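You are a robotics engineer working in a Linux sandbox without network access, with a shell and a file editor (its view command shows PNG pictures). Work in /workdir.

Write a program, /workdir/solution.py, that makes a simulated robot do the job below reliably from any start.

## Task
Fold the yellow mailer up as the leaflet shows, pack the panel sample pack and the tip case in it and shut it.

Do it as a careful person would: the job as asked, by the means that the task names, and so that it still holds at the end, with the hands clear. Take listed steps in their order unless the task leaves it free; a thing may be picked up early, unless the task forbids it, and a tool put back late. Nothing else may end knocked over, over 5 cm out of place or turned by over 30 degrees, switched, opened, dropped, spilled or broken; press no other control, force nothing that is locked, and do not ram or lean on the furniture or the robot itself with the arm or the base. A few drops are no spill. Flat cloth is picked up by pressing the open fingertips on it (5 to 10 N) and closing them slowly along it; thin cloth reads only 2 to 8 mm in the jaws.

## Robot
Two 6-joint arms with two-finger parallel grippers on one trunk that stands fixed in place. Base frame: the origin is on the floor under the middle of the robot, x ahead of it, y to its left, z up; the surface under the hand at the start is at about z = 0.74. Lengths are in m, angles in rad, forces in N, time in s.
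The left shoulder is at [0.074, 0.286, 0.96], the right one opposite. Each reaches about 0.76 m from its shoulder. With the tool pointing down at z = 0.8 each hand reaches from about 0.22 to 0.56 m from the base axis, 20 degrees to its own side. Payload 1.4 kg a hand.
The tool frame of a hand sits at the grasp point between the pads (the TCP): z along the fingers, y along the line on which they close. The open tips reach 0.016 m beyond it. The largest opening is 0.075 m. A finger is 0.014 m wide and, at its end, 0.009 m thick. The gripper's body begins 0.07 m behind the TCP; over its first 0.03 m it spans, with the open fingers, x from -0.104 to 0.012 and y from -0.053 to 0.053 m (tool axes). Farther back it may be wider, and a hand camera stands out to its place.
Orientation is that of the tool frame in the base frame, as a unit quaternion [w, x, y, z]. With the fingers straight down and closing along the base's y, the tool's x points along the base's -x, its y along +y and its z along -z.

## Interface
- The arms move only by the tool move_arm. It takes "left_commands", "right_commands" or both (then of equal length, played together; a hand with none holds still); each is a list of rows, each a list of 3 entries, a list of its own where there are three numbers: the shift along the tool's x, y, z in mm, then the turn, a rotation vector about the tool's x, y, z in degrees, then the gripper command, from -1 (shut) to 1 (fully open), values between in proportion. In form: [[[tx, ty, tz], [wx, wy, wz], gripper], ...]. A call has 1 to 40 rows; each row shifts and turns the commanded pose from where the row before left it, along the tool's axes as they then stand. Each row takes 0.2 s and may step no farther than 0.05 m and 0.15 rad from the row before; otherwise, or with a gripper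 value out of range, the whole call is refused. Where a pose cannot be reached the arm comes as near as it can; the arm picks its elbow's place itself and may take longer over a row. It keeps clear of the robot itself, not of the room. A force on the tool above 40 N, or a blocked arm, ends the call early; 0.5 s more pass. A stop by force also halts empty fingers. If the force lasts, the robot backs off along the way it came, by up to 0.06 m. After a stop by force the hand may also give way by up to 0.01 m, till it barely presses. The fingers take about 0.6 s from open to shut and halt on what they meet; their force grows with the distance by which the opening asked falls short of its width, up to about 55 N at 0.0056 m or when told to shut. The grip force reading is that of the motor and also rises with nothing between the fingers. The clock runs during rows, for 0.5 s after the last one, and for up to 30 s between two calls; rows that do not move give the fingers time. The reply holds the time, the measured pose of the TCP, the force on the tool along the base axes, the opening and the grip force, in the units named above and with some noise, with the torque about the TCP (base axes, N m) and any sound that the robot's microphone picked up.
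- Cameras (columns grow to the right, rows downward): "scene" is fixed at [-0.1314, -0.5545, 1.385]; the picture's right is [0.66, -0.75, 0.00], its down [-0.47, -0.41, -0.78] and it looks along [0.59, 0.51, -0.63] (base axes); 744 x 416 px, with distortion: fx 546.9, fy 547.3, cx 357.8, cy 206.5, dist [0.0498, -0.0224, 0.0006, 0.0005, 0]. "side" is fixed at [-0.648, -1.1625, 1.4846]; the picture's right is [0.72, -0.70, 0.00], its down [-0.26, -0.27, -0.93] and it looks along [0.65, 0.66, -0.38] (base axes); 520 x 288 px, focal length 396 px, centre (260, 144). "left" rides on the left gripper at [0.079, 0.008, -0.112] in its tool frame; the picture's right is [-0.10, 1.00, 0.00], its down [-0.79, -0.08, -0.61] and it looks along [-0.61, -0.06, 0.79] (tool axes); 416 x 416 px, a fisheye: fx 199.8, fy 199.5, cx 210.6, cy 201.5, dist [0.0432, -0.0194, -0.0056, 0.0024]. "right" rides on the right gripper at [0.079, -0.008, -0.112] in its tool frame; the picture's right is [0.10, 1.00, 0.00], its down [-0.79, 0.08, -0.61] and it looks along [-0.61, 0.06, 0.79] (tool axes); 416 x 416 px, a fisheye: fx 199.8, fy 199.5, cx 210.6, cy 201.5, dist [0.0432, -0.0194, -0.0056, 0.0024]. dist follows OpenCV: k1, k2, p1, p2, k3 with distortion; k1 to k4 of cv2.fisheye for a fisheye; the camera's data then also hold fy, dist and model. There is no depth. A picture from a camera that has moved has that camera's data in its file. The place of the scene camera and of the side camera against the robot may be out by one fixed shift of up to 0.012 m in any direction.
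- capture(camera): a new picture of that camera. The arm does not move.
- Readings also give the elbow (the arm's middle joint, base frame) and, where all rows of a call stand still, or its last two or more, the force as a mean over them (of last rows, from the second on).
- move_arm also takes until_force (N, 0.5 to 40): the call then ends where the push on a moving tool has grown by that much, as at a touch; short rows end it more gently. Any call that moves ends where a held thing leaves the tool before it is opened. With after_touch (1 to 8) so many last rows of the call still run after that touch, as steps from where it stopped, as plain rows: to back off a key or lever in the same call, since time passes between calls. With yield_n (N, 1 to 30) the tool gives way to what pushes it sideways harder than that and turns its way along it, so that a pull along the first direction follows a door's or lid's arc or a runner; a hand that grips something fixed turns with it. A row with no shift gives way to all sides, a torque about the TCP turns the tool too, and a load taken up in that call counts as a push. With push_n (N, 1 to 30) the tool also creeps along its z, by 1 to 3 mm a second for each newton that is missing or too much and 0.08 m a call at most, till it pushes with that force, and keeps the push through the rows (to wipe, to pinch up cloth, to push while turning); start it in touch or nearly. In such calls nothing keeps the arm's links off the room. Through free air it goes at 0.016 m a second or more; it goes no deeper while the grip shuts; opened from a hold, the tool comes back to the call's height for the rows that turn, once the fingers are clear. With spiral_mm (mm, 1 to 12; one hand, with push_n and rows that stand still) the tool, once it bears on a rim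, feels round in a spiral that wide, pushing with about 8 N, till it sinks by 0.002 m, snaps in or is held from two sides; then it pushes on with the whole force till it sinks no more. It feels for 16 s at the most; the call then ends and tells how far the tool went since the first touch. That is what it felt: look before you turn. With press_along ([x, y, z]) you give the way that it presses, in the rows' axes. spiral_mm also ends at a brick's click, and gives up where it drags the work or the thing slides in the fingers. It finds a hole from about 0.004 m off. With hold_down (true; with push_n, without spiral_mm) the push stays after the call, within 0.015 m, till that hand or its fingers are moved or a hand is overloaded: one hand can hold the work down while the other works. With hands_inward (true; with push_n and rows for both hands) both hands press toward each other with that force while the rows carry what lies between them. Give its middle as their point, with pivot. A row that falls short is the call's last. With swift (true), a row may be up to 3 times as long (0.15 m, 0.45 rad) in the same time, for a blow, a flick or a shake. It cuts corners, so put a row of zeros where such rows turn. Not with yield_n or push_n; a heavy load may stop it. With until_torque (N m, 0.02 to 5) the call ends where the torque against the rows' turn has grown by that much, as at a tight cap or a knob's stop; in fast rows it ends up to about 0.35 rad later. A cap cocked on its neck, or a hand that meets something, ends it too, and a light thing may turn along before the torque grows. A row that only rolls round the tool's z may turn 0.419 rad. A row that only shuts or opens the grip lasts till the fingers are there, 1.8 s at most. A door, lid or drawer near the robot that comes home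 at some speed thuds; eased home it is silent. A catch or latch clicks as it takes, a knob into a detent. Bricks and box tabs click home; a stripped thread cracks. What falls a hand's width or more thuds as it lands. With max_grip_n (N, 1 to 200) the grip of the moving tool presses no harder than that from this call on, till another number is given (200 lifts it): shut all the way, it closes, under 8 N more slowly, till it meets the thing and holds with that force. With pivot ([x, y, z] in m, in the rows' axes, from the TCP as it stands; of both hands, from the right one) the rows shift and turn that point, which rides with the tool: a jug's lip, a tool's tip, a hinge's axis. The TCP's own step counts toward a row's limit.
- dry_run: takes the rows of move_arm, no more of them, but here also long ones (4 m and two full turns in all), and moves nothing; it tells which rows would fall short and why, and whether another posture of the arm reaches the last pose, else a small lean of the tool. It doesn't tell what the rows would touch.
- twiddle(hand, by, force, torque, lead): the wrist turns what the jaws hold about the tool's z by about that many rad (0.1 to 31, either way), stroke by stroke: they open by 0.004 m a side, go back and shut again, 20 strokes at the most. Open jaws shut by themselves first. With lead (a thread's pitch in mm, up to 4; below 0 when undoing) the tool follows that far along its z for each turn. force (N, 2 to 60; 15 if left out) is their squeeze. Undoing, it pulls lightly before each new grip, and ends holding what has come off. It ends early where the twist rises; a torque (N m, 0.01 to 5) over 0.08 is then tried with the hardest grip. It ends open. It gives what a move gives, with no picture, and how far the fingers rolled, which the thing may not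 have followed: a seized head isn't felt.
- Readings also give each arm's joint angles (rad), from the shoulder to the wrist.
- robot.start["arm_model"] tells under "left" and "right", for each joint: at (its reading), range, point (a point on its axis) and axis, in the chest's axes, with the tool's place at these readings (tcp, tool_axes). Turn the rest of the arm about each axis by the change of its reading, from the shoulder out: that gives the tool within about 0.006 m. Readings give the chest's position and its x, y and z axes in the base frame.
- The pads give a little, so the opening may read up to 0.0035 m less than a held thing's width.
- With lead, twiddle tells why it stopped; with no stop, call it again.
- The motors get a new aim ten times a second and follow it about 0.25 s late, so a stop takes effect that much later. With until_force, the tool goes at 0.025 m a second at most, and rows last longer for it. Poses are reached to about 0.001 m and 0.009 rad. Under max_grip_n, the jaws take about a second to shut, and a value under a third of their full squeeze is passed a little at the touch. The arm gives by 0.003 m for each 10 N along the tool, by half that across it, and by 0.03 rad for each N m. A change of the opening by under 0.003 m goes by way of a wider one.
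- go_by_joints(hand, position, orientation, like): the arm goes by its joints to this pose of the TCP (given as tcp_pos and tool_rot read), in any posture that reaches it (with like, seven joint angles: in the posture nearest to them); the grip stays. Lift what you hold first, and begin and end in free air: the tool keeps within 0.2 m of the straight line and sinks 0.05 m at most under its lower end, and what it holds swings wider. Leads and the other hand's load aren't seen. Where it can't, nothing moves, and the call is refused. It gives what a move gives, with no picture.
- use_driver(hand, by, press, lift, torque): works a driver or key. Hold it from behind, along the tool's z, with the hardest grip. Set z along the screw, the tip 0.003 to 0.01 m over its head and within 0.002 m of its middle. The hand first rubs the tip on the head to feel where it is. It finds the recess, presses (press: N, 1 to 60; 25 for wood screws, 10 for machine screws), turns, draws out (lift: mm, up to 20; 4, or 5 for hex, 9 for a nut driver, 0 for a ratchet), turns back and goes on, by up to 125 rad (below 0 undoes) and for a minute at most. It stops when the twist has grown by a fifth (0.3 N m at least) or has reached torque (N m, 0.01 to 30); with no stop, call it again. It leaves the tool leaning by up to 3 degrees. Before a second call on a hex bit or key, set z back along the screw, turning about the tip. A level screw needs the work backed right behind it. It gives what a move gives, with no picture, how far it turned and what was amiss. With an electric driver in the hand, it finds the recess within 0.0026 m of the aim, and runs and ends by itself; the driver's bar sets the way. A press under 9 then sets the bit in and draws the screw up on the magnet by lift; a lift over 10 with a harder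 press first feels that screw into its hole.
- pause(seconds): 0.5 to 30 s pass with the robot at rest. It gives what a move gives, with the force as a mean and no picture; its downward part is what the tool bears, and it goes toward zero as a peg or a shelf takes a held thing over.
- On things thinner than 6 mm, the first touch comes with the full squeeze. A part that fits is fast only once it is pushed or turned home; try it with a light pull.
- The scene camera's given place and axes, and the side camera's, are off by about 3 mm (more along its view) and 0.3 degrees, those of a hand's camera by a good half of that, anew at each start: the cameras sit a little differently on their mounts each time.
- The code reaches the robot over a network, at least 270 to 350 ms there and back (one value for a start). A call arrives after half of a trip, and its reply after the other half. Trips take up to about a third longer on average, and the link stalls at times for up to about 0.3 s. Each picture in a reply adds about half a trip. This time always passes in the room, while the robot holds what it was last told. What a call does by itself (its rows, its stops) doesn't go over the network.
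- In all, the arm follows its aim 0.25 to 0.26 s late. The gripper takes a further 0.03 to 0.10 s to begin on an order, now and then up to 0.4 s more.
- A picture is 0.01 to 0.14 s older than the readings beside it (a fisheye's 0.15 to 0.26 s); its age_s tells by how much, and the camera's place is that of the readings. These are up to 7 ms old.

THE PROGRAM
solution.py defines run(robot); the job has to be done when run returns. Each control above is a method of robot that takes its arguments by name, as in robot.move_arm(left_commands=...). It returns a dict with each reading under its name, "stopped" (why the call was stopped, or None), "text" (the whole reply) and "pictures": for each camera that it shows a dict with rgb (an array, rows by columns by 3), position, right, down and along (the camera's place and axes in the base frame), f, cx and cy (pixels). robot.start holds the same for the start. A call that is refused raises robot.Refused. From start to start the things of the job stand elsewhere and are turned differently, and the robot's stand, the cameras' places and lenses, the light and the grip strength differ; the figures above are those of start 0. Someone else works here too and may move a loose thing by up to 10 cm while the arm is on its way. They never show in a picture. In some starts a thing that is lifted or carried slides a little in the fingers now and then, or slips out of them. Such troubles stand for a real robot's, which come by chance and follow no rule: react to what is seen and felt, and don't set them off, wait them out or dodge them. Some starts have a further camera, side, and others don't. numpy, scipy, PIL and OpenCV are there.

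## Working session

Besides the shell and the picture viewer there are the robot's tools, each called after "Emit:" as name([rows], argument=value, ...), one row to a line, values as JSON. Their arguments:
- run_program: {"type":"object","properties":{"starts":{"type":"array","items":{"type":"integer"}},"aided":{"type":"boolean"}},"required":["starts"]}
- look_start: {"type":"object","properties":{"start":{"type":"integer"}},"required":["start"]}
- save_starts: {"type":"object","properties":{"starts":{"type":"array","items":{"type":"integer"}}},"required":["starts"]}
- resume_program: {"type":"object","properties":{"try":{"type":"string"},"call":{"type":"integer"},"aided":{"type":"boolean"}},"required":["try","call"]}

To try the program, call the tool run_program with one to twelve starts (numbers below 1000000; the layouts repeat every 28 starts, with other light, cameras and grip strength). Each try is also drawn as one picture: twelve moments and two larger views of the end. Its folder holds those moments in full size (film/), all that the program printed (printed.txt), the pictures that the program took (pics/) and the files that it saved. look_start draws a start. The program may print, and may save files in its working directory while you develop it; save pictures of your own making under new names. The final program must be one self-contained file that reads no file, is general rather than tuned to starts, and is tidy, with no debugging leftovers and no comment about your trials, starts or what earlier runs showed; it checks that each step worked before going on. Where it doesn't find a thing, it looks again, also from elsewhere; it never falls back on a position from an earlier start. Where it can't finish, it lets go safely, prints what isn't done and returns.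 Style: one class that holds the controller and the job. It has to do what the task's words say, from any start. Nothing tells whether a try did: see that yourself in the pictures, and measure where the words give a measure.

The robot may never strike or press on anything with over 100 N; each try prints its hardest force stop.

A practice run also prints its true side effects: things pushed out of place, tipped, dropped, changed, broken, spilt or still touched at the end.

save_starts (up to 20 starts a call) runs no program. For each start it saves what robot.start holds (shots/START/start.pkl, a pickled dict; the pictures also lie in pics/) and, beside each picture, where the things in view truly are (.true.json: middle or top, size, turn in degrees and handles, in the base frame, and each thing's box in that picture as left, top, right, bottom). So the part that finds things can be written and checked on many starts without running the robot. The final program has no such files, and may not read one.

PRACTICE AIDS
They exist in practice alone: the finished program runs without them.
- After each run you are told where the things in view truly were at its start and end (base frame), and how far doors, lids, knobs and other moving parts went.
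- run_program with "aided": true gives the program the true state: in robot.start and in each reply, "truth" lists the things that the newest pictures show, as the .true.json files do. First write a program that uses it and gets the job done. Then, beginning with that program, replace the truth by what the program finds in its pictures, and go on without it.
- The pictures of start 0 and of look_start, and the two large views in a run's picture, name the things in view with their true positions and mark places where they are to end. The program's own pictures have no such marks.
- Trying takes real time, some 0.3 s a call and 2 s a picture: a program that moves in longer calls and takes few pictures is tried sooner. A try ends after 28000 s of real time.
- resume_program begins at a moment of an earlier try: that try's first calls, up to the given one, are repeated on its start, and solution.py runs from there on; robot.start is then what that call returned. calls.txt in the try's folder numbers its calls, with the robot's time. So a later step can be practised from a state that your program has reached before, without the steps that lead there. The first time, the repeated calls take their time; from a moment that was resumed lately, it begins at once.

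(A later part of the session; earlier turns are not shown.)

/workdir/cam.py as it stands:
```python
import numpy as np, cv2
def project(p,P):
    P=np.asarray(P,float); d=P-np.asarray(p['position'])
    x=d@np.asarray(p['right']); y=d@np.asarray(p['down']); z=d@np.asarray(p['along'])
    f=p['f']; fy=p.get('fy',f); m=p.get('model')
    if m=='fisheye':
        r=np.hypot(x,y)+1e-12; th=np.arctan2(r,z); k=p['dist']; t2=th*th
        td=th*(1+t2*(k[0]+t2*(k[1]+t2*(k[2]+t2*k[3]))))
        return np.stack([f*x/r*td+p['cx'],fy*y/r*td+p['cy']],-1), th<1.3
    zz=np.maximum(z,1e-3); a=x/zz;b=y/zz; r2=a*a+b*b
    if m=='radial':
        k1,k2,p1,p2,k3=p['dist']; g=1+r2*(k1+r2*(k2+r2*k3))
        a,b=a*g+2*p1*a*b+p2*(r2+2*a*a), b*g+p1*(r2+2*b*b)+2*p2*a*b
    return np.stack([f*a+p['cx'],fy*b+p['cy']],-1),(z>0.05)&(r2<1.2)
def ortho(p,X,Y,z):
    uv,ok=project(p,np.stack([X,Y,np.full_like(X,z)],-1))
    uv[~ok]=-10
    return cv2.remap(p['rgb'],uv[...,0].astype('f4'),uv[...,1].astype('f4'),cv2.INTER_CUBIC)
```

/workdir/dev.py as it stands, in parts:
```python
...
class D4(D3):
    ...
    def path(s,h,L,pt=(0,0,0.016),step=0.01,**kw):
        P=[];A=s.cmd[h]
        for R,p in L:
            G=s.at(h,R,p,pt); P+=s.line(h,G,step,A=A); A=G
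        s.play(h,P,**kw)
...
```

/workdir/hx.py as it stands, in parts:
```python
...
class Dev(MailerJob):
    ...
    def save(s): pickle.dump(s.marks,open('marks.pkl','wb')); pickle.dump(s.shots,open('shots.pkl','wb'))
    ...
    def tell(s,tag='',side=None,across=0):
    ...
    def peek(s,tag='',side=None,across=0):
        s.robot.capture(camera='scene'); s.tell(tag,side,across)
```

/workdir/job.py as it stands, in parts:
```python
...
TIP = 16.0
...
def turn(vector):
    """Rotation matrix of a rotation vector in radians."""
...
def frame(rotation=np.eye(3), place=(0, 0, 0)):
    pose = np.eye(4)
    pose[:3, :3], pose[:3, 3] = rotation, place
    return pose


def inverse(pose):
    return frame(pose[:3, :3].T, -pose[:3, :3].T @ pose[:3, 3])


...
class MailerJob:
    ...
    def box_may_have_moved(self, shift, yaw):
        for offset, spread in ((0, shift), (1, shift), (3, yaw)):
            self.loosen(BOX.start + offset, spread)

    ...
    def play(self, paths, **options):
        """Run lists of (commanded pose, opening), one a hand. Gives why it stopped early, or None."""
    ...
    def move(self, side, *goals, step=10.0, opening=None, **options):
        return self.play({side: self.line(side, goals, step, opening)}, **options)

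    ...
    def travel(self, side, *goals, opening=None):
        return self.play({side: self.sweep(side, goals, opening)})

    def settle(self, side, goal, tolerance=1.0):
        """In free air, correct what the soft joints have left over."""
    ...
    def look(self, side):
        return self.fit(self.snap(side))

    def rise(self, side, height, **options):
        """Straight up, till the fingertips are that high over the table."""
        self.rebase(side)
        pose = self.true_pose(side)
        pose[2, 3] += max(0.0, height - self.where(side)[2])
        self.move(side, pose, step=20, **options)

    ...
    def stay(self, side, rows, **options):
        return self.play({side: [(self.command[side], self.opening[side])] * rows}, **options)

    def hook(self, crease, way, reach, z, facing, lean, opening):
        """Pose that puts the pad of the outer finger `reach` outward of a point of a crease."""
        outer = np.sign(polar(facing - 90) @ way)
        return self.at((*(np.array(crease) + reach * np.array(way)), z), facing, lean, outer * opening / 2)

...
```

Emit:
resume_program(try="034_start24", call=32, aided=true)

```text
start 24: the program ran to its end; ended at 181 s after 66 calls; force stops 0; side effects: sb box is still touched; picture: runs/036_start24/film.png
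truly, at the start (base frame, m): yellow mailer middle [0.398, -0.156, 0.741], turned -148.0 degrees; panel sample pack middle [0.55, 0.115, 0.749], turned 170.0 degrees; yellow mailer inside top [0.4, -0.159, 0.743], turned -148.0 degrees; tip case middle [0.737, -0.101, 0.748], turned 7.0 degrees; yellow mailer right back ear middle [0.35, -0.283, 0.741], turned to 0.0 degrees (shut 90.0, open 0.0); yellow mailer right outer wall middle [0.299, -0.219, 0.741], turned to -0.0 degrees (shut 90.0, open 0.0); yellow mailer right wall top middle [0.271, -0.236, 0.741], turned to 0.0 degrees (shut 90.0, open 0.0); yellow mailer right inner wall middle [0.243, -0.253, 0.741], turned to 0.0 degrees (shut 90.0, open 0.0); yellow mailer right lid wing middle [0.404, -0.349, 0.741], turned to 0.0 degrees (shut 90.0, open 0.0); yellow mailer back wall middle [0.443, -0.226, 0.741], turned to -0.0 degrees (shut 90.0, open 0.0); yellow mailer left front ear middle [0.446, -0.028, 0.741], turned to -0.0 degrees (shut 90.0, open 0.0); yellow mailer lid middle [0.487, -0.295, 0.741], turned to -0.0 degrees (shut 90.0, open 0.0); yellow mailer right front ear middle [0.263, -0.144, 0.741], turned to -0.0 degrees (shut 90.0, open 0.0); yellow mailer front wall middle [0.354, -0.085, 0.741], turned to 0.0 degrees (shut 90.0, open 0.0); brake nut middle [0.223, -0.407, 0.747], turned -135.0 degrees; driver card middle [0.297, -0.46, 0.76], turned -130.0 degrees
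truly, at the end (base frame, m): yellow mailer middle [0.398, -0.155, 0.741], turned -148.0 degrees; panel sample pack middle [0.55, 0.115, 0.749], turned 170.0 degrees; yellow mailer inside top [0.4, -0.158, 0.743], turned -148.0 degrees; tip case middle [0.737, -0.101, 0.748], turned 7.0 degrees; yellow mailer back wall middle [0.442, -0.225, 0.741], turned to 0.0 degrees (shut 90.0, open 0.0); yellow mailer front wall middle [0.354, -0.084, 0.742], turned to -0.0 degrees (shut 90.0, open 0.0); yellow mailer left front ear middle [0.446, -0.027, 0.742], turned to 0.0 degrees (shut 90.0, open 0.0); yellow mailer right back ear middle [0.349, -0.282, 0.742], turned to 0.0 degrees (shut 90.0, open 0.0); yellow mailer right outer wall middle [0.298, -0.217, 0.742], turned to 0.0 degrees (shut 90.0, open 0.0); yellow mailer lid middle [0.486, -0.295, 0.742], turned to -0.0 degrees (shut 90.0, open 0.0); yellow mailer right wall top middle [0.27, -0.235, 0.742], turned to -0.0 degrees (shut 90.0, open 0.0); yellow mailer left back ear middle [0.534, -0.166, 0.742], turned to 0.0 degrees (shut 90.0, open 0.0); yellow mailer left outer wall middle [0.498, -0.092, 0.742], turned to 0.0 degrees (shut 90.0, open 0.0); yellow mailer right front ear middle [0.262, -0.143, 0.742], turned to 0.0 degrees (shut 90.0, open 0.0); yellow mailer right lid wing middle [0.402, -0.347, 0.742], turned to 0.0 degrees (shut 90.0, open 0.0); yellow mailer left wall top middle [0.526, -0.074, 0.742], turned to -0.0 degrees (shut 90.0, open 0.0)
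truly, parts that move: yellow mailer right back ear turns from 90 (shut) to 0 (open) degrees: 0 at the start, 0 to 0 on the way, 0 at the end; yellow mailer right outer wall turns from 90 (shut) to 0 (open) degrees: -0 at the start, -0 to -0 on the way, 0 at the end; yellow mailer right wall top turns from 90 (shut) to 0 (open) degrees: 0 at the start, 0 to 0 on the way, 0 at the end; yellow mailer right inner wall turns from 90 (shut) to 0 (open) degrees: 0 at the start, 0 to 0 on the way, 0 at the end; yellow mailer right lid wing turns from 90 (shut) to 0 (open) degrees: 0 at the start, 0 to 0 on the way, 0 at the end; yellow mailer back wall turns from 90 (shut) to 0 (open) degrees: -0 at the start, -0 to -0 on the way, 0 at the end; yellow mailer left front ear turns from 90 (shut) to 0 (open) degrees: -0 at the start, -0 to -0 on the way, -0 at the end; yellow mailer lid turns from 90 (shut) to 0 (open) degrees: -0 at the start, -0 to -0 on the way, -0 at the end
hold #40 tip[20 29  1] ln[ 0 11] F[ 2  4 22] 
down #45 tip[ -34 -118    2] ln[ -5 -10] F[-2  2  7] 
load #46 tip[ -33 -109    3] ln[-6 -2] F[  0 -16   6] 
up #48 tip[ -33 -109    5] ln[-5 -2] F[-2 -1 -2] 
up #50 tip[-35 -75  15] ln[ -5 -10] F[-3  7 -2] 
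down #58 tip[ -34 -119    0] ln[-5 -4] F[-1 -1  5] 
load #59 tip[-32 -86   3] ln[-5 -1] F[  2 -13   5] 
up #61 tip[-35 -74   6] ln[-4 -4] F[ 0 -3  0] 
up #63 tip[-36 -72  13] ln[-4 -4] F[ 0 -1 -2] 
down #70 tip[ -35 -118    1] ln[-5 -6] F[0 0 6] 
load #71 tip[ -32 -107    4] ln[-6 -1] F[ 0 -8  7] 
up #73 tip[-36 -84   7] ln[-5 -6] F[ 1 -5  0] 
up #75 tip[-36 -83  10] ln[-5 -6] F[-1  3 -2] 
down #81 tip[ -34 -118    2] ln[ -5 -12] F[ 1 -5  5] 
load #82 tip[ -32 -109    3] ln[-6 -3] F[ -1 -16   5] 
up #84 tip[ -32 -108    6] ln[-6 -2] F[-3 -6  0] F=3
up #86 tip[-34 -69  15] ln[ -5 -11] F[-1  1 -2] 
down #92 tip[ -35 -117    2] ln[-5 -8] F[ 1 -3  2] 
load #93 tip[-34 -88   5] ln[-5 -4] F[ 1 -9  4] 
up #95 tip[-35 -77   6] ln[-5 -7] F[-2  1 -1] 
up #97 tip[-35 -72  13] ln[-4 -8] F[ 0  1 -2] 
H #98 tip[19 28  0] ln[ 0 12] F[ 1  7 22]
```

```bash
cd /workdir
python ov.py 4 6 19 25 16
```

```text
(no output)
```

View /workdir/v/a.png

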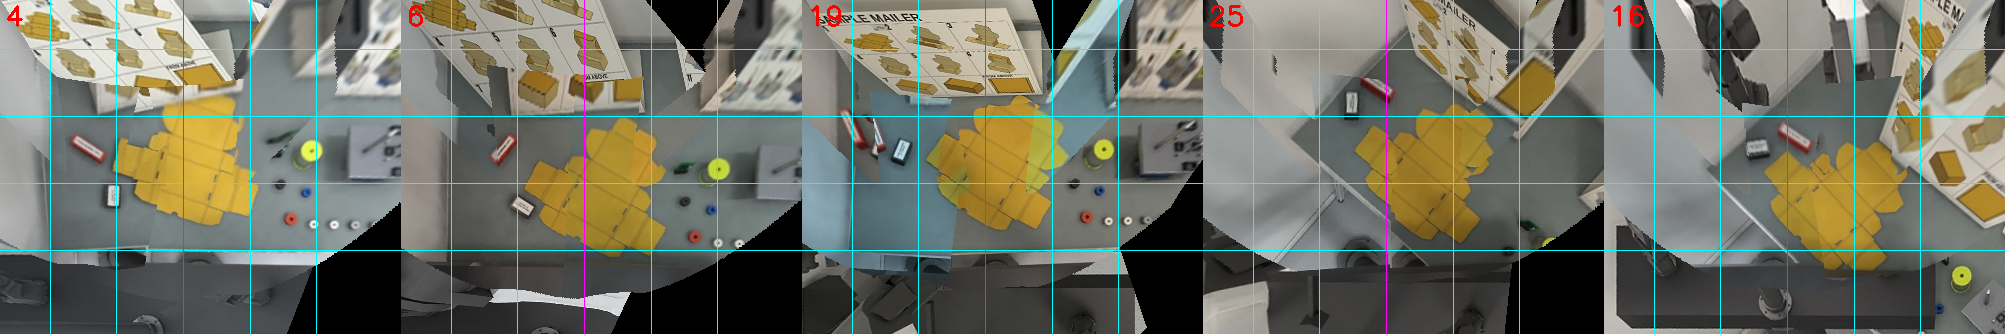

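```bash
cd /workdir && cat > solution.py <<'E'
import sys; sys.path.insert(0,'/workdir')
from hx import *
def run(robot):
  d=Dev(robot,'034','cal'); S=-1
  def gr(): print('    w%.1f g%.1f'%(d.reading['left_gripper_width']*1e3,d.reading['left_grasp_force']),end=' ')
  def roll(deg,piv,n,**o):
      P=frame(place=(0,piv,TIP)); c=d.command[S]
      d.play({S:[(c@P@frame(turn((np.radians(deg*k/n),0,0)))@inverse(P),d.opening[S]) for k in range(1,n+1)]},**o)
  try:
    for op,mg,P in ((62,4,14),(60,7,14)):
        g=lambda r,z,l:d.hook((-35,-54),(0,-1),r,z,0,(0,-l),op)
        d.travel(S,g(62,50,2),opening=op); d.box_may_have_moved(2,1); d.look(S)
        d.move(S,g(61,8,2)); d.settle(S,g(61,8,2)); d.stay(S,7,push_n=4); d.stay(S,5,push_n=P); gr(); d.tell('down',S,op/2)
        d.play({S:[(d.command[S],0)]*8},push_n=P,max_grip_n=mg); gr(); d.peek('shut',S,d.reading['left_gripper_width']*500)
        w=d.reading['left_gripper_width']*500
        for k in range(4):
            roll(6,-w-9,3,push_n=P); gr(); d.peek('roll',S,w)
        d.play({S:[(d.command[S],75)]*3}); d.rise(S,40); d.peek('rel')
        if d.robot.ang['front']>2: break
  finally: d.save()
E
```

```text
(no output)
```

Emit:
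resume_program(try="034_start24", call=32, aided=true)

```text
start 24: the program ran to its end; ended at 141 s after 38 calls; force stops 0; side effects: none; picture: runs/037_start24/film.png
truly, at the start (base frame, m): yellow mailer middle [0.398, -0.156, 0.741], turned -148.0 degrees; panel sample pack middle [0.55, 0.115, 0.749], turned 170.0 degrees; yellow mailer inside top [0.4, -0.159, 0.743], turned -148.0 degrees; tip case middle [0.737, -0.101, 0.748], turned 7.0 degrees; yellow mailer right back ear middle [0.35, -0.283, 0.741], turned to 0.0 degrees (shut 90.0, open 0.0); yellow mailer right outer wall middle [0.299, -0.219, 0.741], turned to -0.0 degrees (shut 90.0, open 0.0); yellow mailer right wall top middle [0.271, -0.236, 0.741], turned to 0.0 degrees (shut 90.0, open 0.0); yellow mailer right inner wall middle [0.243, -0.253, 0.741], turned to 0.0 degrees (shut 90.0, open 0.0); yellow mailer right lid wing middle [0.404, -0.349, 0.741], turned to 0.0 degrees (shut 90.0, open 0.0); yellow mailer back wall middle [0.443, -0.226, 0.741], turned to -0.0 degrees (shut 90.0, open 0.0); yellow mailer left front ear middle [0.446, -0.028, 0.741], turned to -0.0 degrees (shut 90.0, open 0.0); yellow mailer lid middle [0.487, -0.295, 0.741], turned to -0.0 degrees (shut 90.0, open 0.0); yellow mailer right front ear middle [0.263, -0.144, 0.741], turned to -0.0 degrees (shut 90.0, open 0.0); yellow mailer front wall middle [0.354, -0.085, 0.741], turned to 0.0 degrees (shut 90.0, open 0.0); brake nut middle [0.223, -0.407, 0.747], turned -135.0 degrees; driver card middle [0.297, -0.46, 0.76], turned -130.0 degrees
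truly, at the end (base frame, m): yellow mailer middle [0.399, -0.158, 0.742], turned -148.0 degrees; panel sample pack middle [0.55, 0.115, 0.749], turned 170.0 degrees; yellow mailer inside top [0.401, -0.161, 0.743], turned -148.0 degrees; tip case middle [0.737, -0.101, 0.748], turned 7.0 degrees; yellow mailer front wall middle [0.355, -0.087, 0.742], turned to -0.7 degrees (shut 90.0, open 0.0); yellow mailer left front ear middle [0.447, -0.03, 0.742], turned to 0.7 degrees (shut 90.0, open 0.0); yellow mailer left outer wall middle [0.499, -0.095, 0.742], turned to 0.1 degrees (shut 90.0, open 0.0); yellow mailer right front ear middle [0.264, -0.146, 0.742], turned to 0.0 degrees (shut 90.0, open 0.0); yellow mailer left wall top middle [0.527, -0.077, 0.742], turned to -0.0 degrees (shut 90.0, open 0.0); yellow mailer right outer wall middle [0.299, -0.221, 0.742], turned to 0.0 degrees (shut 90.0, open 0.0); yellow mailer left inner wall middle [0.554, -0.06, 0.742], turned to -0.0 degrees (shut 90.0, open 0.0); yellow mailer back wall middle [0.444, -0.229, 0.742], turned to 0.1 degrees (shut 90.0, open 0.0); yellow mailer left back ear middle [0.535, -0.169, 0.742], turned to 0.1 degrees (shut 90.0, open 0.0); yellow mailer right wall top middle [0.271, -0.238, 0.742], turned to 0.0 degrees (shut 90.0, open 0.0); yellow mailer right back ear middle [0.351, -0.285, 0.742], turned to 0.0 degrees (shut 90.0, open 0.0); yellow mailer right inner wall middle [0.244, -0.255, 0.742], turned to 0.0 degrees (shut 90.0, open 0.0)
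truly, parts that move: yellow mailer right back ear turns from 90 (shut) to 0 (open) degrees: 0 at the start, 0 to 0 on the way, 0 at the end; yellow mailer right outer wall turns from 90 (shut) to 0 (open) degrees: -0 at the start, -0 to -0 on the way, 0 at the end; yellow mailer right wall top turns from 90 (shut) to 0 (open) degrees: 0 at the start, 0 to 0 on the way, 0 at the end; yellow mailer right inner wall turns from 90 (shut) to 0 (open) degrees: 0 at the start, 0 to 0 on the way, 0 at the end; yellow mailer right lid wing turns from 90 (shut) to 0 (open) degrees: 0 at the start, 0 to 0 on the way, 0 at the end; yellow mailer back wall turns from 90 (shut) to 0 (open) degrees: -0 at the start, -0 to -0 on the way, -0 at the end; yellow mailer left front ear turns from 90 (shut) to 0 (open) degrees: -0 at the start, -0 to -0 on the way, 0 at the end; yellow mailer lid turns from 90 (shut) to 0 (open) degrees: -0 at the start, -0 to -0 on the way, -0 at the end
    w61.7 g0.0 down #38 tip[ -34 -115   -1] ln[-1 -2] F[-1 -3 16] 
    w56.1 g3.3 shut #40 tip[ -35 -112   -1] ln[-1 -2] F[-1 -4 15] 
    w27.1 g4.0 roll #42 tip[ -33 -126   -3] ln[-1 -5] F[-6 -3 23] 
    w9.7 g7.0 roll #44 tip[ -33 -134   -5] ln[-1 -9] F[-4 -9 24] 
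    w2.6 g6.2 roll #46 tip[ -32 -136   -7] ln[ -1 -14] F[ -5 -11  25] 
    w2.0 g2.7 roll #48 tip[ -33 -136   -9] ln[ -1 -21] F[ -5 -12  25] 
rel #51 
    w59.6 g0.1 down #57 tip[ -34 -115   -1] ln[-1 -1] F[-1 -7 14] 
    w49.7 g5.1 shut #59 tip[ -34 -111   -1] ln[-1 -1] F[-1 -6 15] 
    w26.1 g3.8 roll #61 tip[ -33 -123   -4] ln[-1 -5] F[-3 -4 24] 
    w14.9 g2.5 roll #63 tip[ -32 -128   -5] ln[ 0 -9] F[-3 -9 26] 
  STOP#64 stopped in row 3 (left hand): the held thing left the tool; the commanded pose is now the measured one
    w0.0 g36.5 roll #65 tip[ -33 -135   -2] ln[ -1 -11] F[ 0 -2  0] 
    w0.0 g39.1 roll #67 tip[ -32 -134   -7] ln[ -2 -17] F[-4 -7 23] 
rel #70
```

```bash
cd /workdir && sed -i 's/roll(6,-w-9,3/roll(-6,-w-9,3/' solution.py
```

```text
(no output)
```

Emit:
resume_program(try="034_start24", call=32, aided=true)

```text
start 24: the program ran to its end; ended at 141 s after 42 calls; force stops 2, the hardest at 40 N; side effects: none; picture: runs/038_start24/film.png
truly, at the start (base frame, m): yellow mailer middle [0.398, -0.156, 0.741], turned -148.0 degrees; panel sample pack middle [0.55, 0.115, 0.749], turned 170.0 degrees; yellow mailer inside top [0.4, -0.159, 0.743], turned -148.0 degrees; tip case middle [0.737, -0.101, 0.748], turned 7.0 degrees; yellow mailer right back ear middle [0.35, -0.283, 0.741], turned to 0.0 degrees (shut 90.0, open 0.0); yellow mailer right outer wall middle [0.299, -0.219, 0.741], turned to -0.0 degrees (shut 90.0, open 0.0); yellow mailer right wall top middle [0.271, -0.236, 0.741], turned to 0.0 degrees (shut 90.0, open 0.0); yellow mailer right inner wall middle [0.243, -0.253, 0.741], turned to 0.0 degrees (shut 90.0, open 0.0); yellow mailer right lid wing middle [0.404, -0.349, 0.741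], turned to 0.0 degrees (shut 90.0, open 0.0); yellow mailer back wall middle [0.443, -0.226, 0.741], turned to -0.0 degrees (shut 90.0, open 0.0); yellow mailer left front ear middle [0.446, -0.028, 0.741], turned to -0.0 degrees (shut 90.0, open 0.0); yellow mailer lid middle [0.487, -0.295, 0.741], turned to -0.0 degrees (shut 90.0, open 0.0); yellow mailer right front ear middle [0.263, -0.144, 0.741], turned to -0.0 degrees (shut 90.0, open 0.0); yellow mailer front wall middle [0.354, -0.085, 0.741], turned to 0.0 degrees (shut 90.0, open 0.0); brake nut middle [0.223, -0.407, 0.747], turned -135.0 degrees; driver card middle [0.297, -0.46, 0.76], turned -130.0 degrees
truly, at the end (base frame, m): yellow mailer middle [0.397, -0.156, 0.742], turned -148.0 degrees; panel sample pack middle [0.55, 0.115, 0.749], turned 170.0 degrees; yellow mailer inside top [0.399, -0.159, 0.743], turned -148.0 degrees; tip case middle [0.737, -0.101, 0.748], turned 7.0 degrees; yellow mailer front wall middle [0.353, -0.085, 0.742], turned to 0.7 degrees (shut 90.0, open 0.0); yellow mailer left front ear middle [0.446, -0.029, 0.742], turned to 1.2 degrees (shut 90.0, open 0.0); yellow mailer left outer wall middle [0.498, -0.093, 0.742], turned to 0.6 degrees (shut 90.0, open 0.0); yellow mailer right front ear middle [0.262, -0.143, 0.742], turned to 0.2 degrees (shut 90.0, open 0.0); yellow mailer left wall top middle [0.526, -0.076, 0.742], turned to -0.1 degrees (shut 90.0, open 0.0); yellow mailer left inner wall middle [0.553, -0.059, 0.742], turned to -0.0 degrees (shut 90.0, open 0.0); yellow mailer back wall middle [0.441, -0.227, 0.742], turned to -0.0 degrees (shut 90.0, open 0.0); yellow mailer right outer wall middle [0.297, -0.218, 0.742], turned to 0.5 degrees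 (shut 90.0, open 0.0); yellow mailer left back ear middle [0.533, -0.168, 0.742], turned to 0.8 degrees (shut 90.0, open 0.0); yellow mailer right wall top middle [0.269, -0.235, 0.742], turned to -0.0 degrees (shut 90.0, open 0.0); yellow mailer right back ear middle [0.348, -0.283, 0.742], turned to 0.1 degrees (shut 90.0, open 0.0); yellow mailer right inner wall middle [0.242, -0.252, 0.742], turned to -0.0 degrees (shut 90.0, open 0.0)
truly, parts that move: yellow mailer right back ear turns from 90 (shut) to 0 (open) degrees: 0 at the start, 0 to 0 on the way, 0 at the end; yellow mailer right outer wall turns from 90 (shut) to 0 (open) degrees: -0 at the start, -0 to -0 on the way, 0 at the end; yellow mailer right wall top turns from 90 (shut) to 0 (open) degrees: 0 at the start, 0 to 0 on the way, 0 at the end; yellow mailer right inner wall turns from 90 (shut) to 0 (open) degrees: 0 at the start, 0 to 0 on the way, 0 at the end; yellow mailer right lid wing turns from 90 (shut) to 0 (open) degrees: 0 at the start, 0 to 0 on the way, 0 at the end; yellow mailer back wall turns from 90 (shut) to 0 (open) degrees: -0 at the start, -0 to -0 on the way, -0 at the end; yellow mailer left front ear turns from 90 (shut) to 0 (open) degrees: -0 at the start, -0 to 0.3 on the way, 0.3 at the end; yellow mailer lid turns from 90 (shut) to 0 (open) degrees: -0 at the start, -0 to -0 on the way, -0 at the end
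    w61.9 g0.0 down #40 tip[ -34 -113   -1] ln[ 0 -2] F[-1 -5 16] 
    w59.3 g3.2 shut #42 tip[ -34 -112   -1] ln[ 0 -2] F[-2  0 15] 
    w59.3 g2.6 roll #44 tip[ -35 -112    5] ln[-1  4] F[-1 -8 14] F=7
  SHORT#45 left  row 3 (row 3: joint 4 at its end (1 is at the shoulder); short by 0.0 m and 0.017 rad)
    w38.1 g0.1 roll #46 tip[ -34 -106    8] ln[-1  7] F[-2 -2 13] 
  SHORT#47 left  row 1 (row 1: joint 4 at its end (1 is at the shoulder); short by 0.001 m and 0.035 rad)
    w7.2 g1.3 roll #48 tip[-34 -96   4] ln[-1  5] F[-1  1 11] dB[-2 -4  1] tilt0 
  SHORT#49 left  row 1 (row 1: joint 4 at its end (1 is at the shoulder); short by 0.001 m and 0.035 rad)
    w0.0 g1.4 roll #50 tip[-35 -93   3] ln[-1  5] F[-1  1 12] dB[-2 -4  1] tilt0 
  STOP#51 stopped in row 3 (left hand): the force on the tool passed its limit at 40 N (the readings are from after the 
  SHORT#52 left  row 2 (row 2: joint 4 at its end (1 is at the shoulder); short by 0.015 m and 0.0 rad)
rel #53 
    w59.4 g0.1 down #61 tip[ -33 -116   -1] ln[-1 -2] F[-1 -5 14] 
    w55.0 g5.1 shut #63 tip[ -33 -112   -1] ln[-1 -2] F[-2 -3 15] 
    w54.9 g4.6 roll #65 tip[ -33 -112    4] ln[-1  4] F[-2 -6 13] F=6
  SHORT#66 left  row 3 (row 3: joint 4 at its end (1 is at the shoulder); short by 0.0 m and 0.0 rad)
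    w43.4 g0.1 roll #67 tip[ -33 -108    8] ln[-1  8] F[-3 -1 14] 
  SHORT#68 left  row 1 (row 1: joint 4 at its end (1 is at the shoulder); short by 0.001 m and 0.035 rad)
    w16.0 g0.2 roll #69 tip[-33 -98   5] ln[-1  6] F[ 0  1 11] 
  SHORT#70 left  row 1 (row 1: joint 4 at its end (1 is at the shoulder); short by 0.001 m and 0.035 rad)
    w0.0 g4.8 roll #71 tip[-34 -92   3] ln[-1  5] F[ 0  1 12] dB[ 0 -3  1] tilt0 
  STOP#72 stopped in row 1 (left hand): the force on the tool passed its limit at 40 N (the readings are from after the 
  SHORT#73 left  row 2 (row 2: joint 4 at its end (1 is at the shoulder); short by 0.009 m and 0.0 rad)
rel #74
```

```bash
cd /workdir && sed -i "s/S=-1/S=1/; s/left_gr/right_gr/g; s/(-35,-54)/(35,-54)/; s/roll(-6,-w-9,3/roll(-5,-w-9,3/; s/range(4)/range(6)/; s/((62,4,14),(60,7,14))/((62,7,14),(60,4,14))/" solution.py && sed -i "s/d.peek('roll',S,w)/d.peek('roll',S,w)\n            if d.reading['right_gripper_width']<.045: break/; s/d.rise(S,40); d.peek('rel')/d.rise(S,40); d.peek('rel'); print(d.robot.ang['front'])/" solution.py
```

```text
(no output)
```

Emit:
resume_program(try="034_start24", call=32, aided=true)

```text
start 24: the program ran to its end; ended at 135 s after 33 calls; force stops 0; side effects: none; picture: runs/039_start24/film.png
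truly, at the start (base frame, m): yellow mailer middle [0.398, -0.156, 0.741], turned -148.0 degrees; panel sample pack middle [0.55, 0.115, 0.749], turned 170.0 degrees; yellow mailer inside top [0.4, -0.159, 0.743], turned -148.0 degrees; tip case middle [0.737, -0.101, 0.748], turned 7.0 degrees; yellow mailer right back ear middle [0.35, -0.283, 0.741], turned to 0.0 degrees (shut 90.0, open 0.0); yellow mailer right outer wall middle [0.299, -0.219, 0.741], turned to -0.0 degrees (shut 90.0, open 0.0); yellow mailer right wall top middle [0.271, -0.236, 0.741], turned to 0.0 degrees (shut 90.0, open 0.0); yellow mailer right inner wall middle [0.243, -0.253, 0.741], turned to 0.0 degrees (shut 90.0, open 0.0); yellow mailer right lid wing middle [0.404, -0.349, 0.741], turned to 0.0 degrees (shut 90.0, open 0.0); yellow mailer back wall middle [0.443, -0.226, 0.741], turned to -0.0 degrees (shut 90.0, open 0.0); yellow mailer left front ear middle [0.446, -0.028, 0.741], turned to -0.0 degrees (shut 90.0, open 0.0); yellow mailer lid middle [0.487, -0.295, 0.741], turned to -0.0 degrees (shut 90.0, open 0.0); yellow mailer right front ear middle [0.263, -0.144, 0.741], turned to -0.0 degrees (shut 90.0, open 0.0); yellow mailer front wall middle [0.354, -0.085, 0.741], turned to 0.0 degrees (shut 90.0, open 0.0); brake nut middle [0.223, -0.407, 0.747], turned -135.0 degrees; driver card middle [0.297, -0.46, 0.76], turned -130.0 degrees
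truly, at the end (base frame, m): yellow mailer middle [0.396, -0.153, 0.742], turned -148.0 degrees; panel sample pack middle [0.55, 0.115, 0.749], turned 170.0 degrees; yellow mailer inside top [0.398, -0.156, 0.743], turned -148.0 degrees; tip case middle [0.737, -0.101, 0.748], turned 7.0 degrees; yellow mailer front wall middle [0.352, -0.082, 0.742], turned to 0.2 degrees (shut 90.0, open 0.0); yellow mailer right front ear middle [0.261, -0.141, 0.742], turned to 0.0 degrees (shut 90.0, open 0.0); yellow mailer right outer wall middle [0.296, -0.215, 0.742], turned to 0.6 degrees (shut 90.0, open 0.0); yellow mailer right wall top middle [0.268, -0.233, 0.742], turned to 0.0 degrees (shut 90.0, open 0.0); yellow mailer left front ear middle [0.445, -0.026, 0.742], turned to 0.1 degrees (shut 90.0, open 0.0); yellow mailer right inner wall middle [0.241, -0.25, 0.742], turned to -0.0 degrees (shut 90.0, open 0.0); yellow mailer back wall middle [0.441, -0.224, 0.742], turned to -0.0 degrees (shut 90.0, open 0.0); yellow mailer left outer wall middle [0.496, -0.09, 0.742], turned to 0.0 degrees (shut 90.0, open 0.0); yellow mailer right back ear middle [0.348, -0.28, 0.742], turned to 0.2 degrees (shut 90.0, open 0.0); yellow mailer left wall top middle [0.524, -0.073, 0.742], turned to -0.0 degrees (shut 90.0, open 0.0); yellow mailer left back ear middle [0.532, -0.165, 0.742], turned to 0.1 degrees (shut 90.0, open 0.0); yellow mailer left inner wall middle [0.552, -0.056, 0.742], turned to -0.0 degrees (shut 90.0, open 0.0)
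truly, parts that move: yellow mailer right back ear turns from 90 (shut) to 0 (open) degrees: 0 at the start, 0 to 0 on the way, 0 at the end; yellow mailer right outer wall turns from 90 (shut) to 0 (open) degrees: -0 at the start, -0 to -0 on the way, 0 at the end; yellow mailer right wall top turns from 90 (shut) to 0 (open) degrees: 0 at the start, 0 to 0 on the way, 0 at the end; yellow mailer right inner wall turns from 90 (shut) to 0 (open) degrees: 0 at the start, 0 to 0 on the way, 0 at the end; yellow mailer right lid wing turns from 90 (shut) to 0 (open) degrees: 0 at the start, 0 to 0 on the way, 0 at the end; yellow mailer back wall turns from 90 (shut) to 0 (open) degrees: -0 at the start, -0 to -0 on the way, -0 at the end; yellow mailer left front ear turns from 90 (shut) to 0 (open) degrees: -0 at the start, -0 to -0 on the way, 0 at the end; yellow mailer lid turns from 90 (shut) to 0 (open) degrees: -0 at the start, -0 to -0 on the way, -0 at the end
    w61.8 g0.1 down #39 tip[  34 -114   -1] ln[ 0 -2] F[ 0  1 17] 
    w57.8 g4.2 shut #41 tip[  34 -112   -1] ln[ 0 -2] F[-1  0 16] 
    w57.8 g4.3 roll #43 tip[  34 -112    3] ln[-1  2] F[-1 -3 18] F=4
    w42.7 g0.0 roll #45 tip[  34 -107    7] ln[0 7] F[-1  1 16] 
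rel #48 
0.2
    w59.7 g0.0 down #54 tip[  35 -115   -1] ln[ 0 -2] F[ 1  0 18] 
    w58.0 g5.8 shut #56 tip[  36 -113   -1] ln[ 0 -2] F[-1 -1 16] 
    w57.9 g4.7 roll #58 tip[  35 -113    3] ln[0 2] F[-4 -3 17] F=4
    w58.1 g4.4 roll #60 tip[  35 -113    8] ln[-1  7] F[ 1 -3 17] F=10
    w35.9 g0.1 roll #62 tip[  35 -107   11] ln[-1 11] F[-2  4 15] dB[-1 -3  0] tilt0 
rel #65 dB[-1 -4  0] tilt0 
0.2
```

```bash
cd /workdir && ls runs/018*/ && cat runs/018*/solution.py 2>/dev/null | head -40 | cut -c1-220; cat runs/018*/printed.txt | cut -c1-150 | head -40
```

```text
calls.txt
film
film.png
log.pkl
pics
printed.txt
solution.py
state.pkl
import sys; sys.path.insert(0,'/workdir')
from dev import *
def run(robot):
  d=D5(robot); h='right'
  try:
    R=lambda a:tool(90,(a,0)); c=(0,0,0.016)
    d.path(h,[(R(3),(180,0,60))],c,step=0.04,grip=G(66)); d.snap(h)
    d.path(h,[(R(1),(180,0,12))],c,step=0.02)
    d.path(h,[(R(0.9),(180,0,-13))],c,step=0.003); d.rep2(h,'down')
    d.play(h,[d.cmd[h]]*1,grip=G(57.5)); d.rep2(h,'shut')
    w=57.5
    for a in (-8,-15,-22,-30,-40,-50):
      pt=d.tip(h,1,0.009); x=d.where(h,pt)[0]
      d.play(h,d.line(h,d.at(h,R(a),(x,0,-13),pt),astep=0.05)); d.rep2(h,f'roll {a}')
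      if d.ang['Riw']<2: break
      if d.r[h+'_grasp_force']<5: w-=3.1; d.play(h,[d.cmd[h]]*1,grip=G(w)); d.rep2(h,'shut')
    d.snap(h); d.snap('scene')
    d.play(h,[d.cmd[h]]*3,grip=G(w+10)); d.rep2(h,'open')
    pt=d.tip(h,1,0.009)
    d.path(h,[(R(a),(x,0,6)),(R(a),(x-15,0,20))],pt)
    d.path(h,[(R(-10),(100,0,70))],pt); d.snap(h); d.state('up')
    d.pause(10); d.state('later')
  finally: d.save()
down +[146.7  -1.    1.8] -[212.3  -0.5   0.4] lean [1.2 0. ] F [ 2.7 -0.4 10.9] M [ 1.   3.3 -0.8] g 0.0 #4 B [323 -22] -117  
shut +[150.9  -1.8   1.4] -[209.7  -1.5   0.1] lean [1.3 0.3] F [ 3.7 -0.2  9.9] M [ 0.8  3.1 -0.2] g 7.9 #5 B [324 -21] -117  
roll -8 +[150.5  -1.9   2.2] -[208.9  -1.6   9.9] lean [-7.5  0.2] F [4.  1.2 9.2] M [ 0.6  3.  -0.9] g 5.7 #6 B [324 -21] -117  Rtop=4 Riw=6
roll -15 +[150.2  -1.8   3.5] -[207.   -1.3  18.2] lean [-14.5   0.5] F [2.9 0.6 9.6] M [ 0.1  3.8 -1.2] g 4.3 #7 B [324 -21] -117  Rtop=9 Riw=9
shut +[154.6  -2.5   3.7] -[207.3  -2.   18.3] lean [-15.6   0.4] F [2.4 1.3 6.6] M [-0.3  2.6 -1. ] g 2.3 #8 B [324 -21] -117  Rtop=9 Riw=9
roll -22 +[154.1  -1.7   4.7] -[204.7  -1.1  25. ] lean [-21.8   0.5] F [1.8 0.4 4.7] M [-0.2  1.7 -0.2] g 0.1 #9 B [324 -21] -117  
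open +[153.8  -2.    4.4] -[213.2  -1.2  29.5] lean [-22.9   0.7] F [-1.8  2.   8.8] M [ 0.6  3.1 -0.4] g 0.0 #12 B [324 -21] -117  
up #15 B [324 -21] -117  
later #16 B [324 -21] -117  
```

```bash
cd /workdir && cat > solution.py <<'E'
import sys; sys.path.insert(0,'/workdir')
from hx import *
def run(robot):
  d=Dev(robot,'034','cal'); S=1
  W=lambda:d.reading['right_gripper_width']*1e3
  def gr(): print('    w%.1f g%.1f'%(W(),d.reading['right_grasp_force']),end=' ')
  def roll(deg,piv,n,**o):
      P=frame(place=(0,piv,TIP)); c=d.command[S]
      d.play({S:[(c@P@frame(turn((np.radians(deg*k/n),0,0)))@inverse(P),d.opening[S]) for k in range(1,n+1)]},**o)
  try:
    for op,mgs,P in ((59,(6,12,12,16,16,20,20),24),(59,(12,)*7,24),(57,(4,8,8,10,10,12,12),20)):
        g=lambda r,z,l:d.hook((35,-54),(0,-1),r,z,0,(0,-l),op)
        d.travel(S,g(62,50,2),opening=op); d.box_may_have_moved(2,1); d.look(S)
        d.move(S,g(60,8,2)); d.settle(S,g(60,8,2)); d.stay(S,7,push_n=4); d.stay(S,5,push_n=P); gr(); d.tell('down',S,op/2)
        d.play({S:[(d.command[S],0)]*8},push_n=P,max_grip_n=mgs[0]); gr(); d.tell('shut',S,W()/2)
        w=W()/2
        for k in range(6):
            roll(-4.5,-w-9,2,push_n=P,max_grip_n=mgs[k+1]); gr(); d.peek('roll',S,w)
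            if W()<45: break
        d.play({S:[(d.command[S],75)]*3}); d.rise(S,40); d.peek('rel'); print(d.robot.ang['front'])
        if d.robot.ang['front']>2: break
  finally: d.save()
E
```

```text
(no output)
```

Emit:
resume_program(try="034_start24", call=32, aided=true)

```text
start 24: the program ran to its end; ended at 113 s after 22 calls; force stops 0; side effects: sb box is still touched; picture: runs/040_start24/film.png
truly, at the start (base frame, m): yellow mailer middle [0.398, -0.156, 0.741], turned -148.0 degrees; panel sample pack middle [0.55, 0.115, 0.749], turned 170.0 degrees; yellow mailer inside top [0.4, -0.159, 0.743], turned -148.0 degrees; tip case middle [0.737, -0.101, 0.748], turned 7.0 degrees; yellow mailer right back ear middle [0.35, -0.283, 0.741], turned to 0.0 degrees (shut 90.0, open 0.0); yellow mailer right outer wall middle [0.299, -0.219, 0.741], turned to -0.0 degrees (shut 90.0, open 0.0); yellow mailer right wall top middle [0.271, -0.236, 0.741], turned to 0.0 degrees (shut 90.0, open 0.0); yellow mailer right inner wall middle [0.243, -0.253, 0.741], turned to 0.0 degrees (shut 90.0, open 0.0); yellow mailer right lid wing middle [0.404, -0.349, 0.741], turned to 0.0 degrees (shut 90.0, open 0.0); yellow mailer back wall middle [0.443, -0.226, 0.741], turned to -0.0 degrees (shut 90.0, open 0.0); yellow mailer left front ear middle [0.446, -0.028, 0.741], turned to -0.0 degrees (shut 90.0, open 0.0); yellow mailer lid middle [0.487, -0.295, 0.741], turned to -0.0 degrees (shut 90.0, open 0.0); yellow mailer right front ear middle [0.263, -0.144, 0.741], turned to -0.0 degrees (shut 90.0, open 0.0); yellow mailer front wall middle [0.354, -0.085, 0.741], turned to 0.0 degrees (shut 90.0, open 0.0); brake nut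 middle [0.223, -0.407, 0.747], turned -135.0 degrees; driver card middle [0.297, -0.46, 0.76], turned -130.0 degrees
truly, at the end (base frame, m): yellow mailer middle [0.397, -0.154, 0.742], turned -148.0 degrees; panel sample pack middle [0.55, 0.115, 0.749], turned 170.0 degrees; yellow mailer inside top [0.399, -0.157, 0.743], turned -148.0 degrees; tip case middle [0.737, -0.101, 0.748], turned 7.0 degrees; yellow mailer front wall middle [0.353, -0.084, 0.745], turned to 7.2 degrees (shut 90.0, open 0.0); yellow mailer right front ear middle [0.262, -0.143, 0.745], turned to 0.0 degrees (shut 90.0, open 0.0); yellow mailer right outer wall middle [0.297, -0.217, 0.742], turned to 0.2 degrees (shut 90.0, open 0.0); yellow mailer right wall top middle [0.27, -0.234, 0.742], turned to -0.0 degrees (shut 90.0, open 0.0); yellow mailer left front ear middle [0.445, -0.027, 0.745], turned to 0.0 degrees (shut 90.0, open 0.0); yellow mailer right inner wall middle [0.242, -0.252, 0.742], turned to -0.0 degrees (shut 90.0, open 0.0); yellow mailer back wall middle [0.442, -0.225, 0.742], turned to -0.0 degrees (shut 90.0, open 0.0); yellow mailer left outer wall middle [0.497, -0.091, 0.742], turned to 0.1 degrees (shut 90.0, open 0.0); yellow mailer right back ear middle [0.349, -0.281, 0.742], turned to 0.0 degrees (shut 90.0, open 0.0); yellow mailer left wall top middle [0.525, -0.074, 0.742], turned to -0.0 degrees (shut 90.0, open 0.0); yellow mailer left back ear middle [0.533, -0.166, 0.742], turned to 0.0 degrees (shut 90.0, open 0.0); yellow mailer left inner wall middle [0.552, -0.056, 0.742], turned to -0.0 degrees (shut 90.0, open 0.0)
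truly, parts that move: yellow mailer right back ear turns from 90 (shut) to 0 (open) degrees: 0 at the start, 0 to 0 on the way, 0 at the end; yellow mailer right outer wall turns from 90 (shut) to 0 (open) degrees: -0 at the start, -0 to -0 on the way, 0 at the end; yellow mailer right wall top turns from 90 (shut) to 0 (open) degrees: 0 at the start, 0 to 0 on the way, 0 at the end; yellow mailer right inner wall turns from 90 (shut) to 0 (open) degrees: 0 at the start, 0 to 0 on the way, 0 at the end; yellow mailer right lid wing turns from 90 (shut) to 0 (open) degrees: 0 at the start, 0 to 0 on the way, 0 at the end; yellow mailer back wall turns from 90 (shut) to 0 (open) degrees: -0 at the start, -0 to -0 on the way, -0 at the end; yellow mailer left front ear turns from 90 (shut) to 0 (open) degrees: -0 at the start, -0 to -0 on the way, 0 at the end; yellow mailer lid turns from 90 (shut) to 0 (open) degrees: -0 at the start, -0 to -0 on the way, -0 at the end
    w58.8 g0.0 down #38 tip[  36 -113   -2] ln[-1 -2] F[ 1 -2 25] 
    w57.4 g8.3 shut #39 tip[  37 -112   -2] ln[-1 -2] F[-2 -2 23] 
    w57.3 g7.7 roll #41 tip[  36 -112    2] ln[-1  2] F[-1 -4 24] F=4
    w57.1 g14.2 roll #43 tip[  38 -112    7] ln[-1  6] F[-2 -3 26] F=8
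    w56.9 g13.0 roll #45 tip[  38 -112   11] ln[-1 11] F[-1 -2 27] F=13
    w56.5 g13.5 roll #47 tip[  38 -111   16] ln[-2 16] F[-2  0 26] F=18
    w54.1 g16.4 roll #49 tip[  37 -112   22] ln[-2 21] F[-1  1 25] F=24
    w35.3 g0.0 roll #51 tip[  36 -107   22] ln[-2 25] F[-5  6 20] dB[-1 -3  0] tilt0 F=7
rel #54 dB[-1 -3  0] tilt0 
7.2
```

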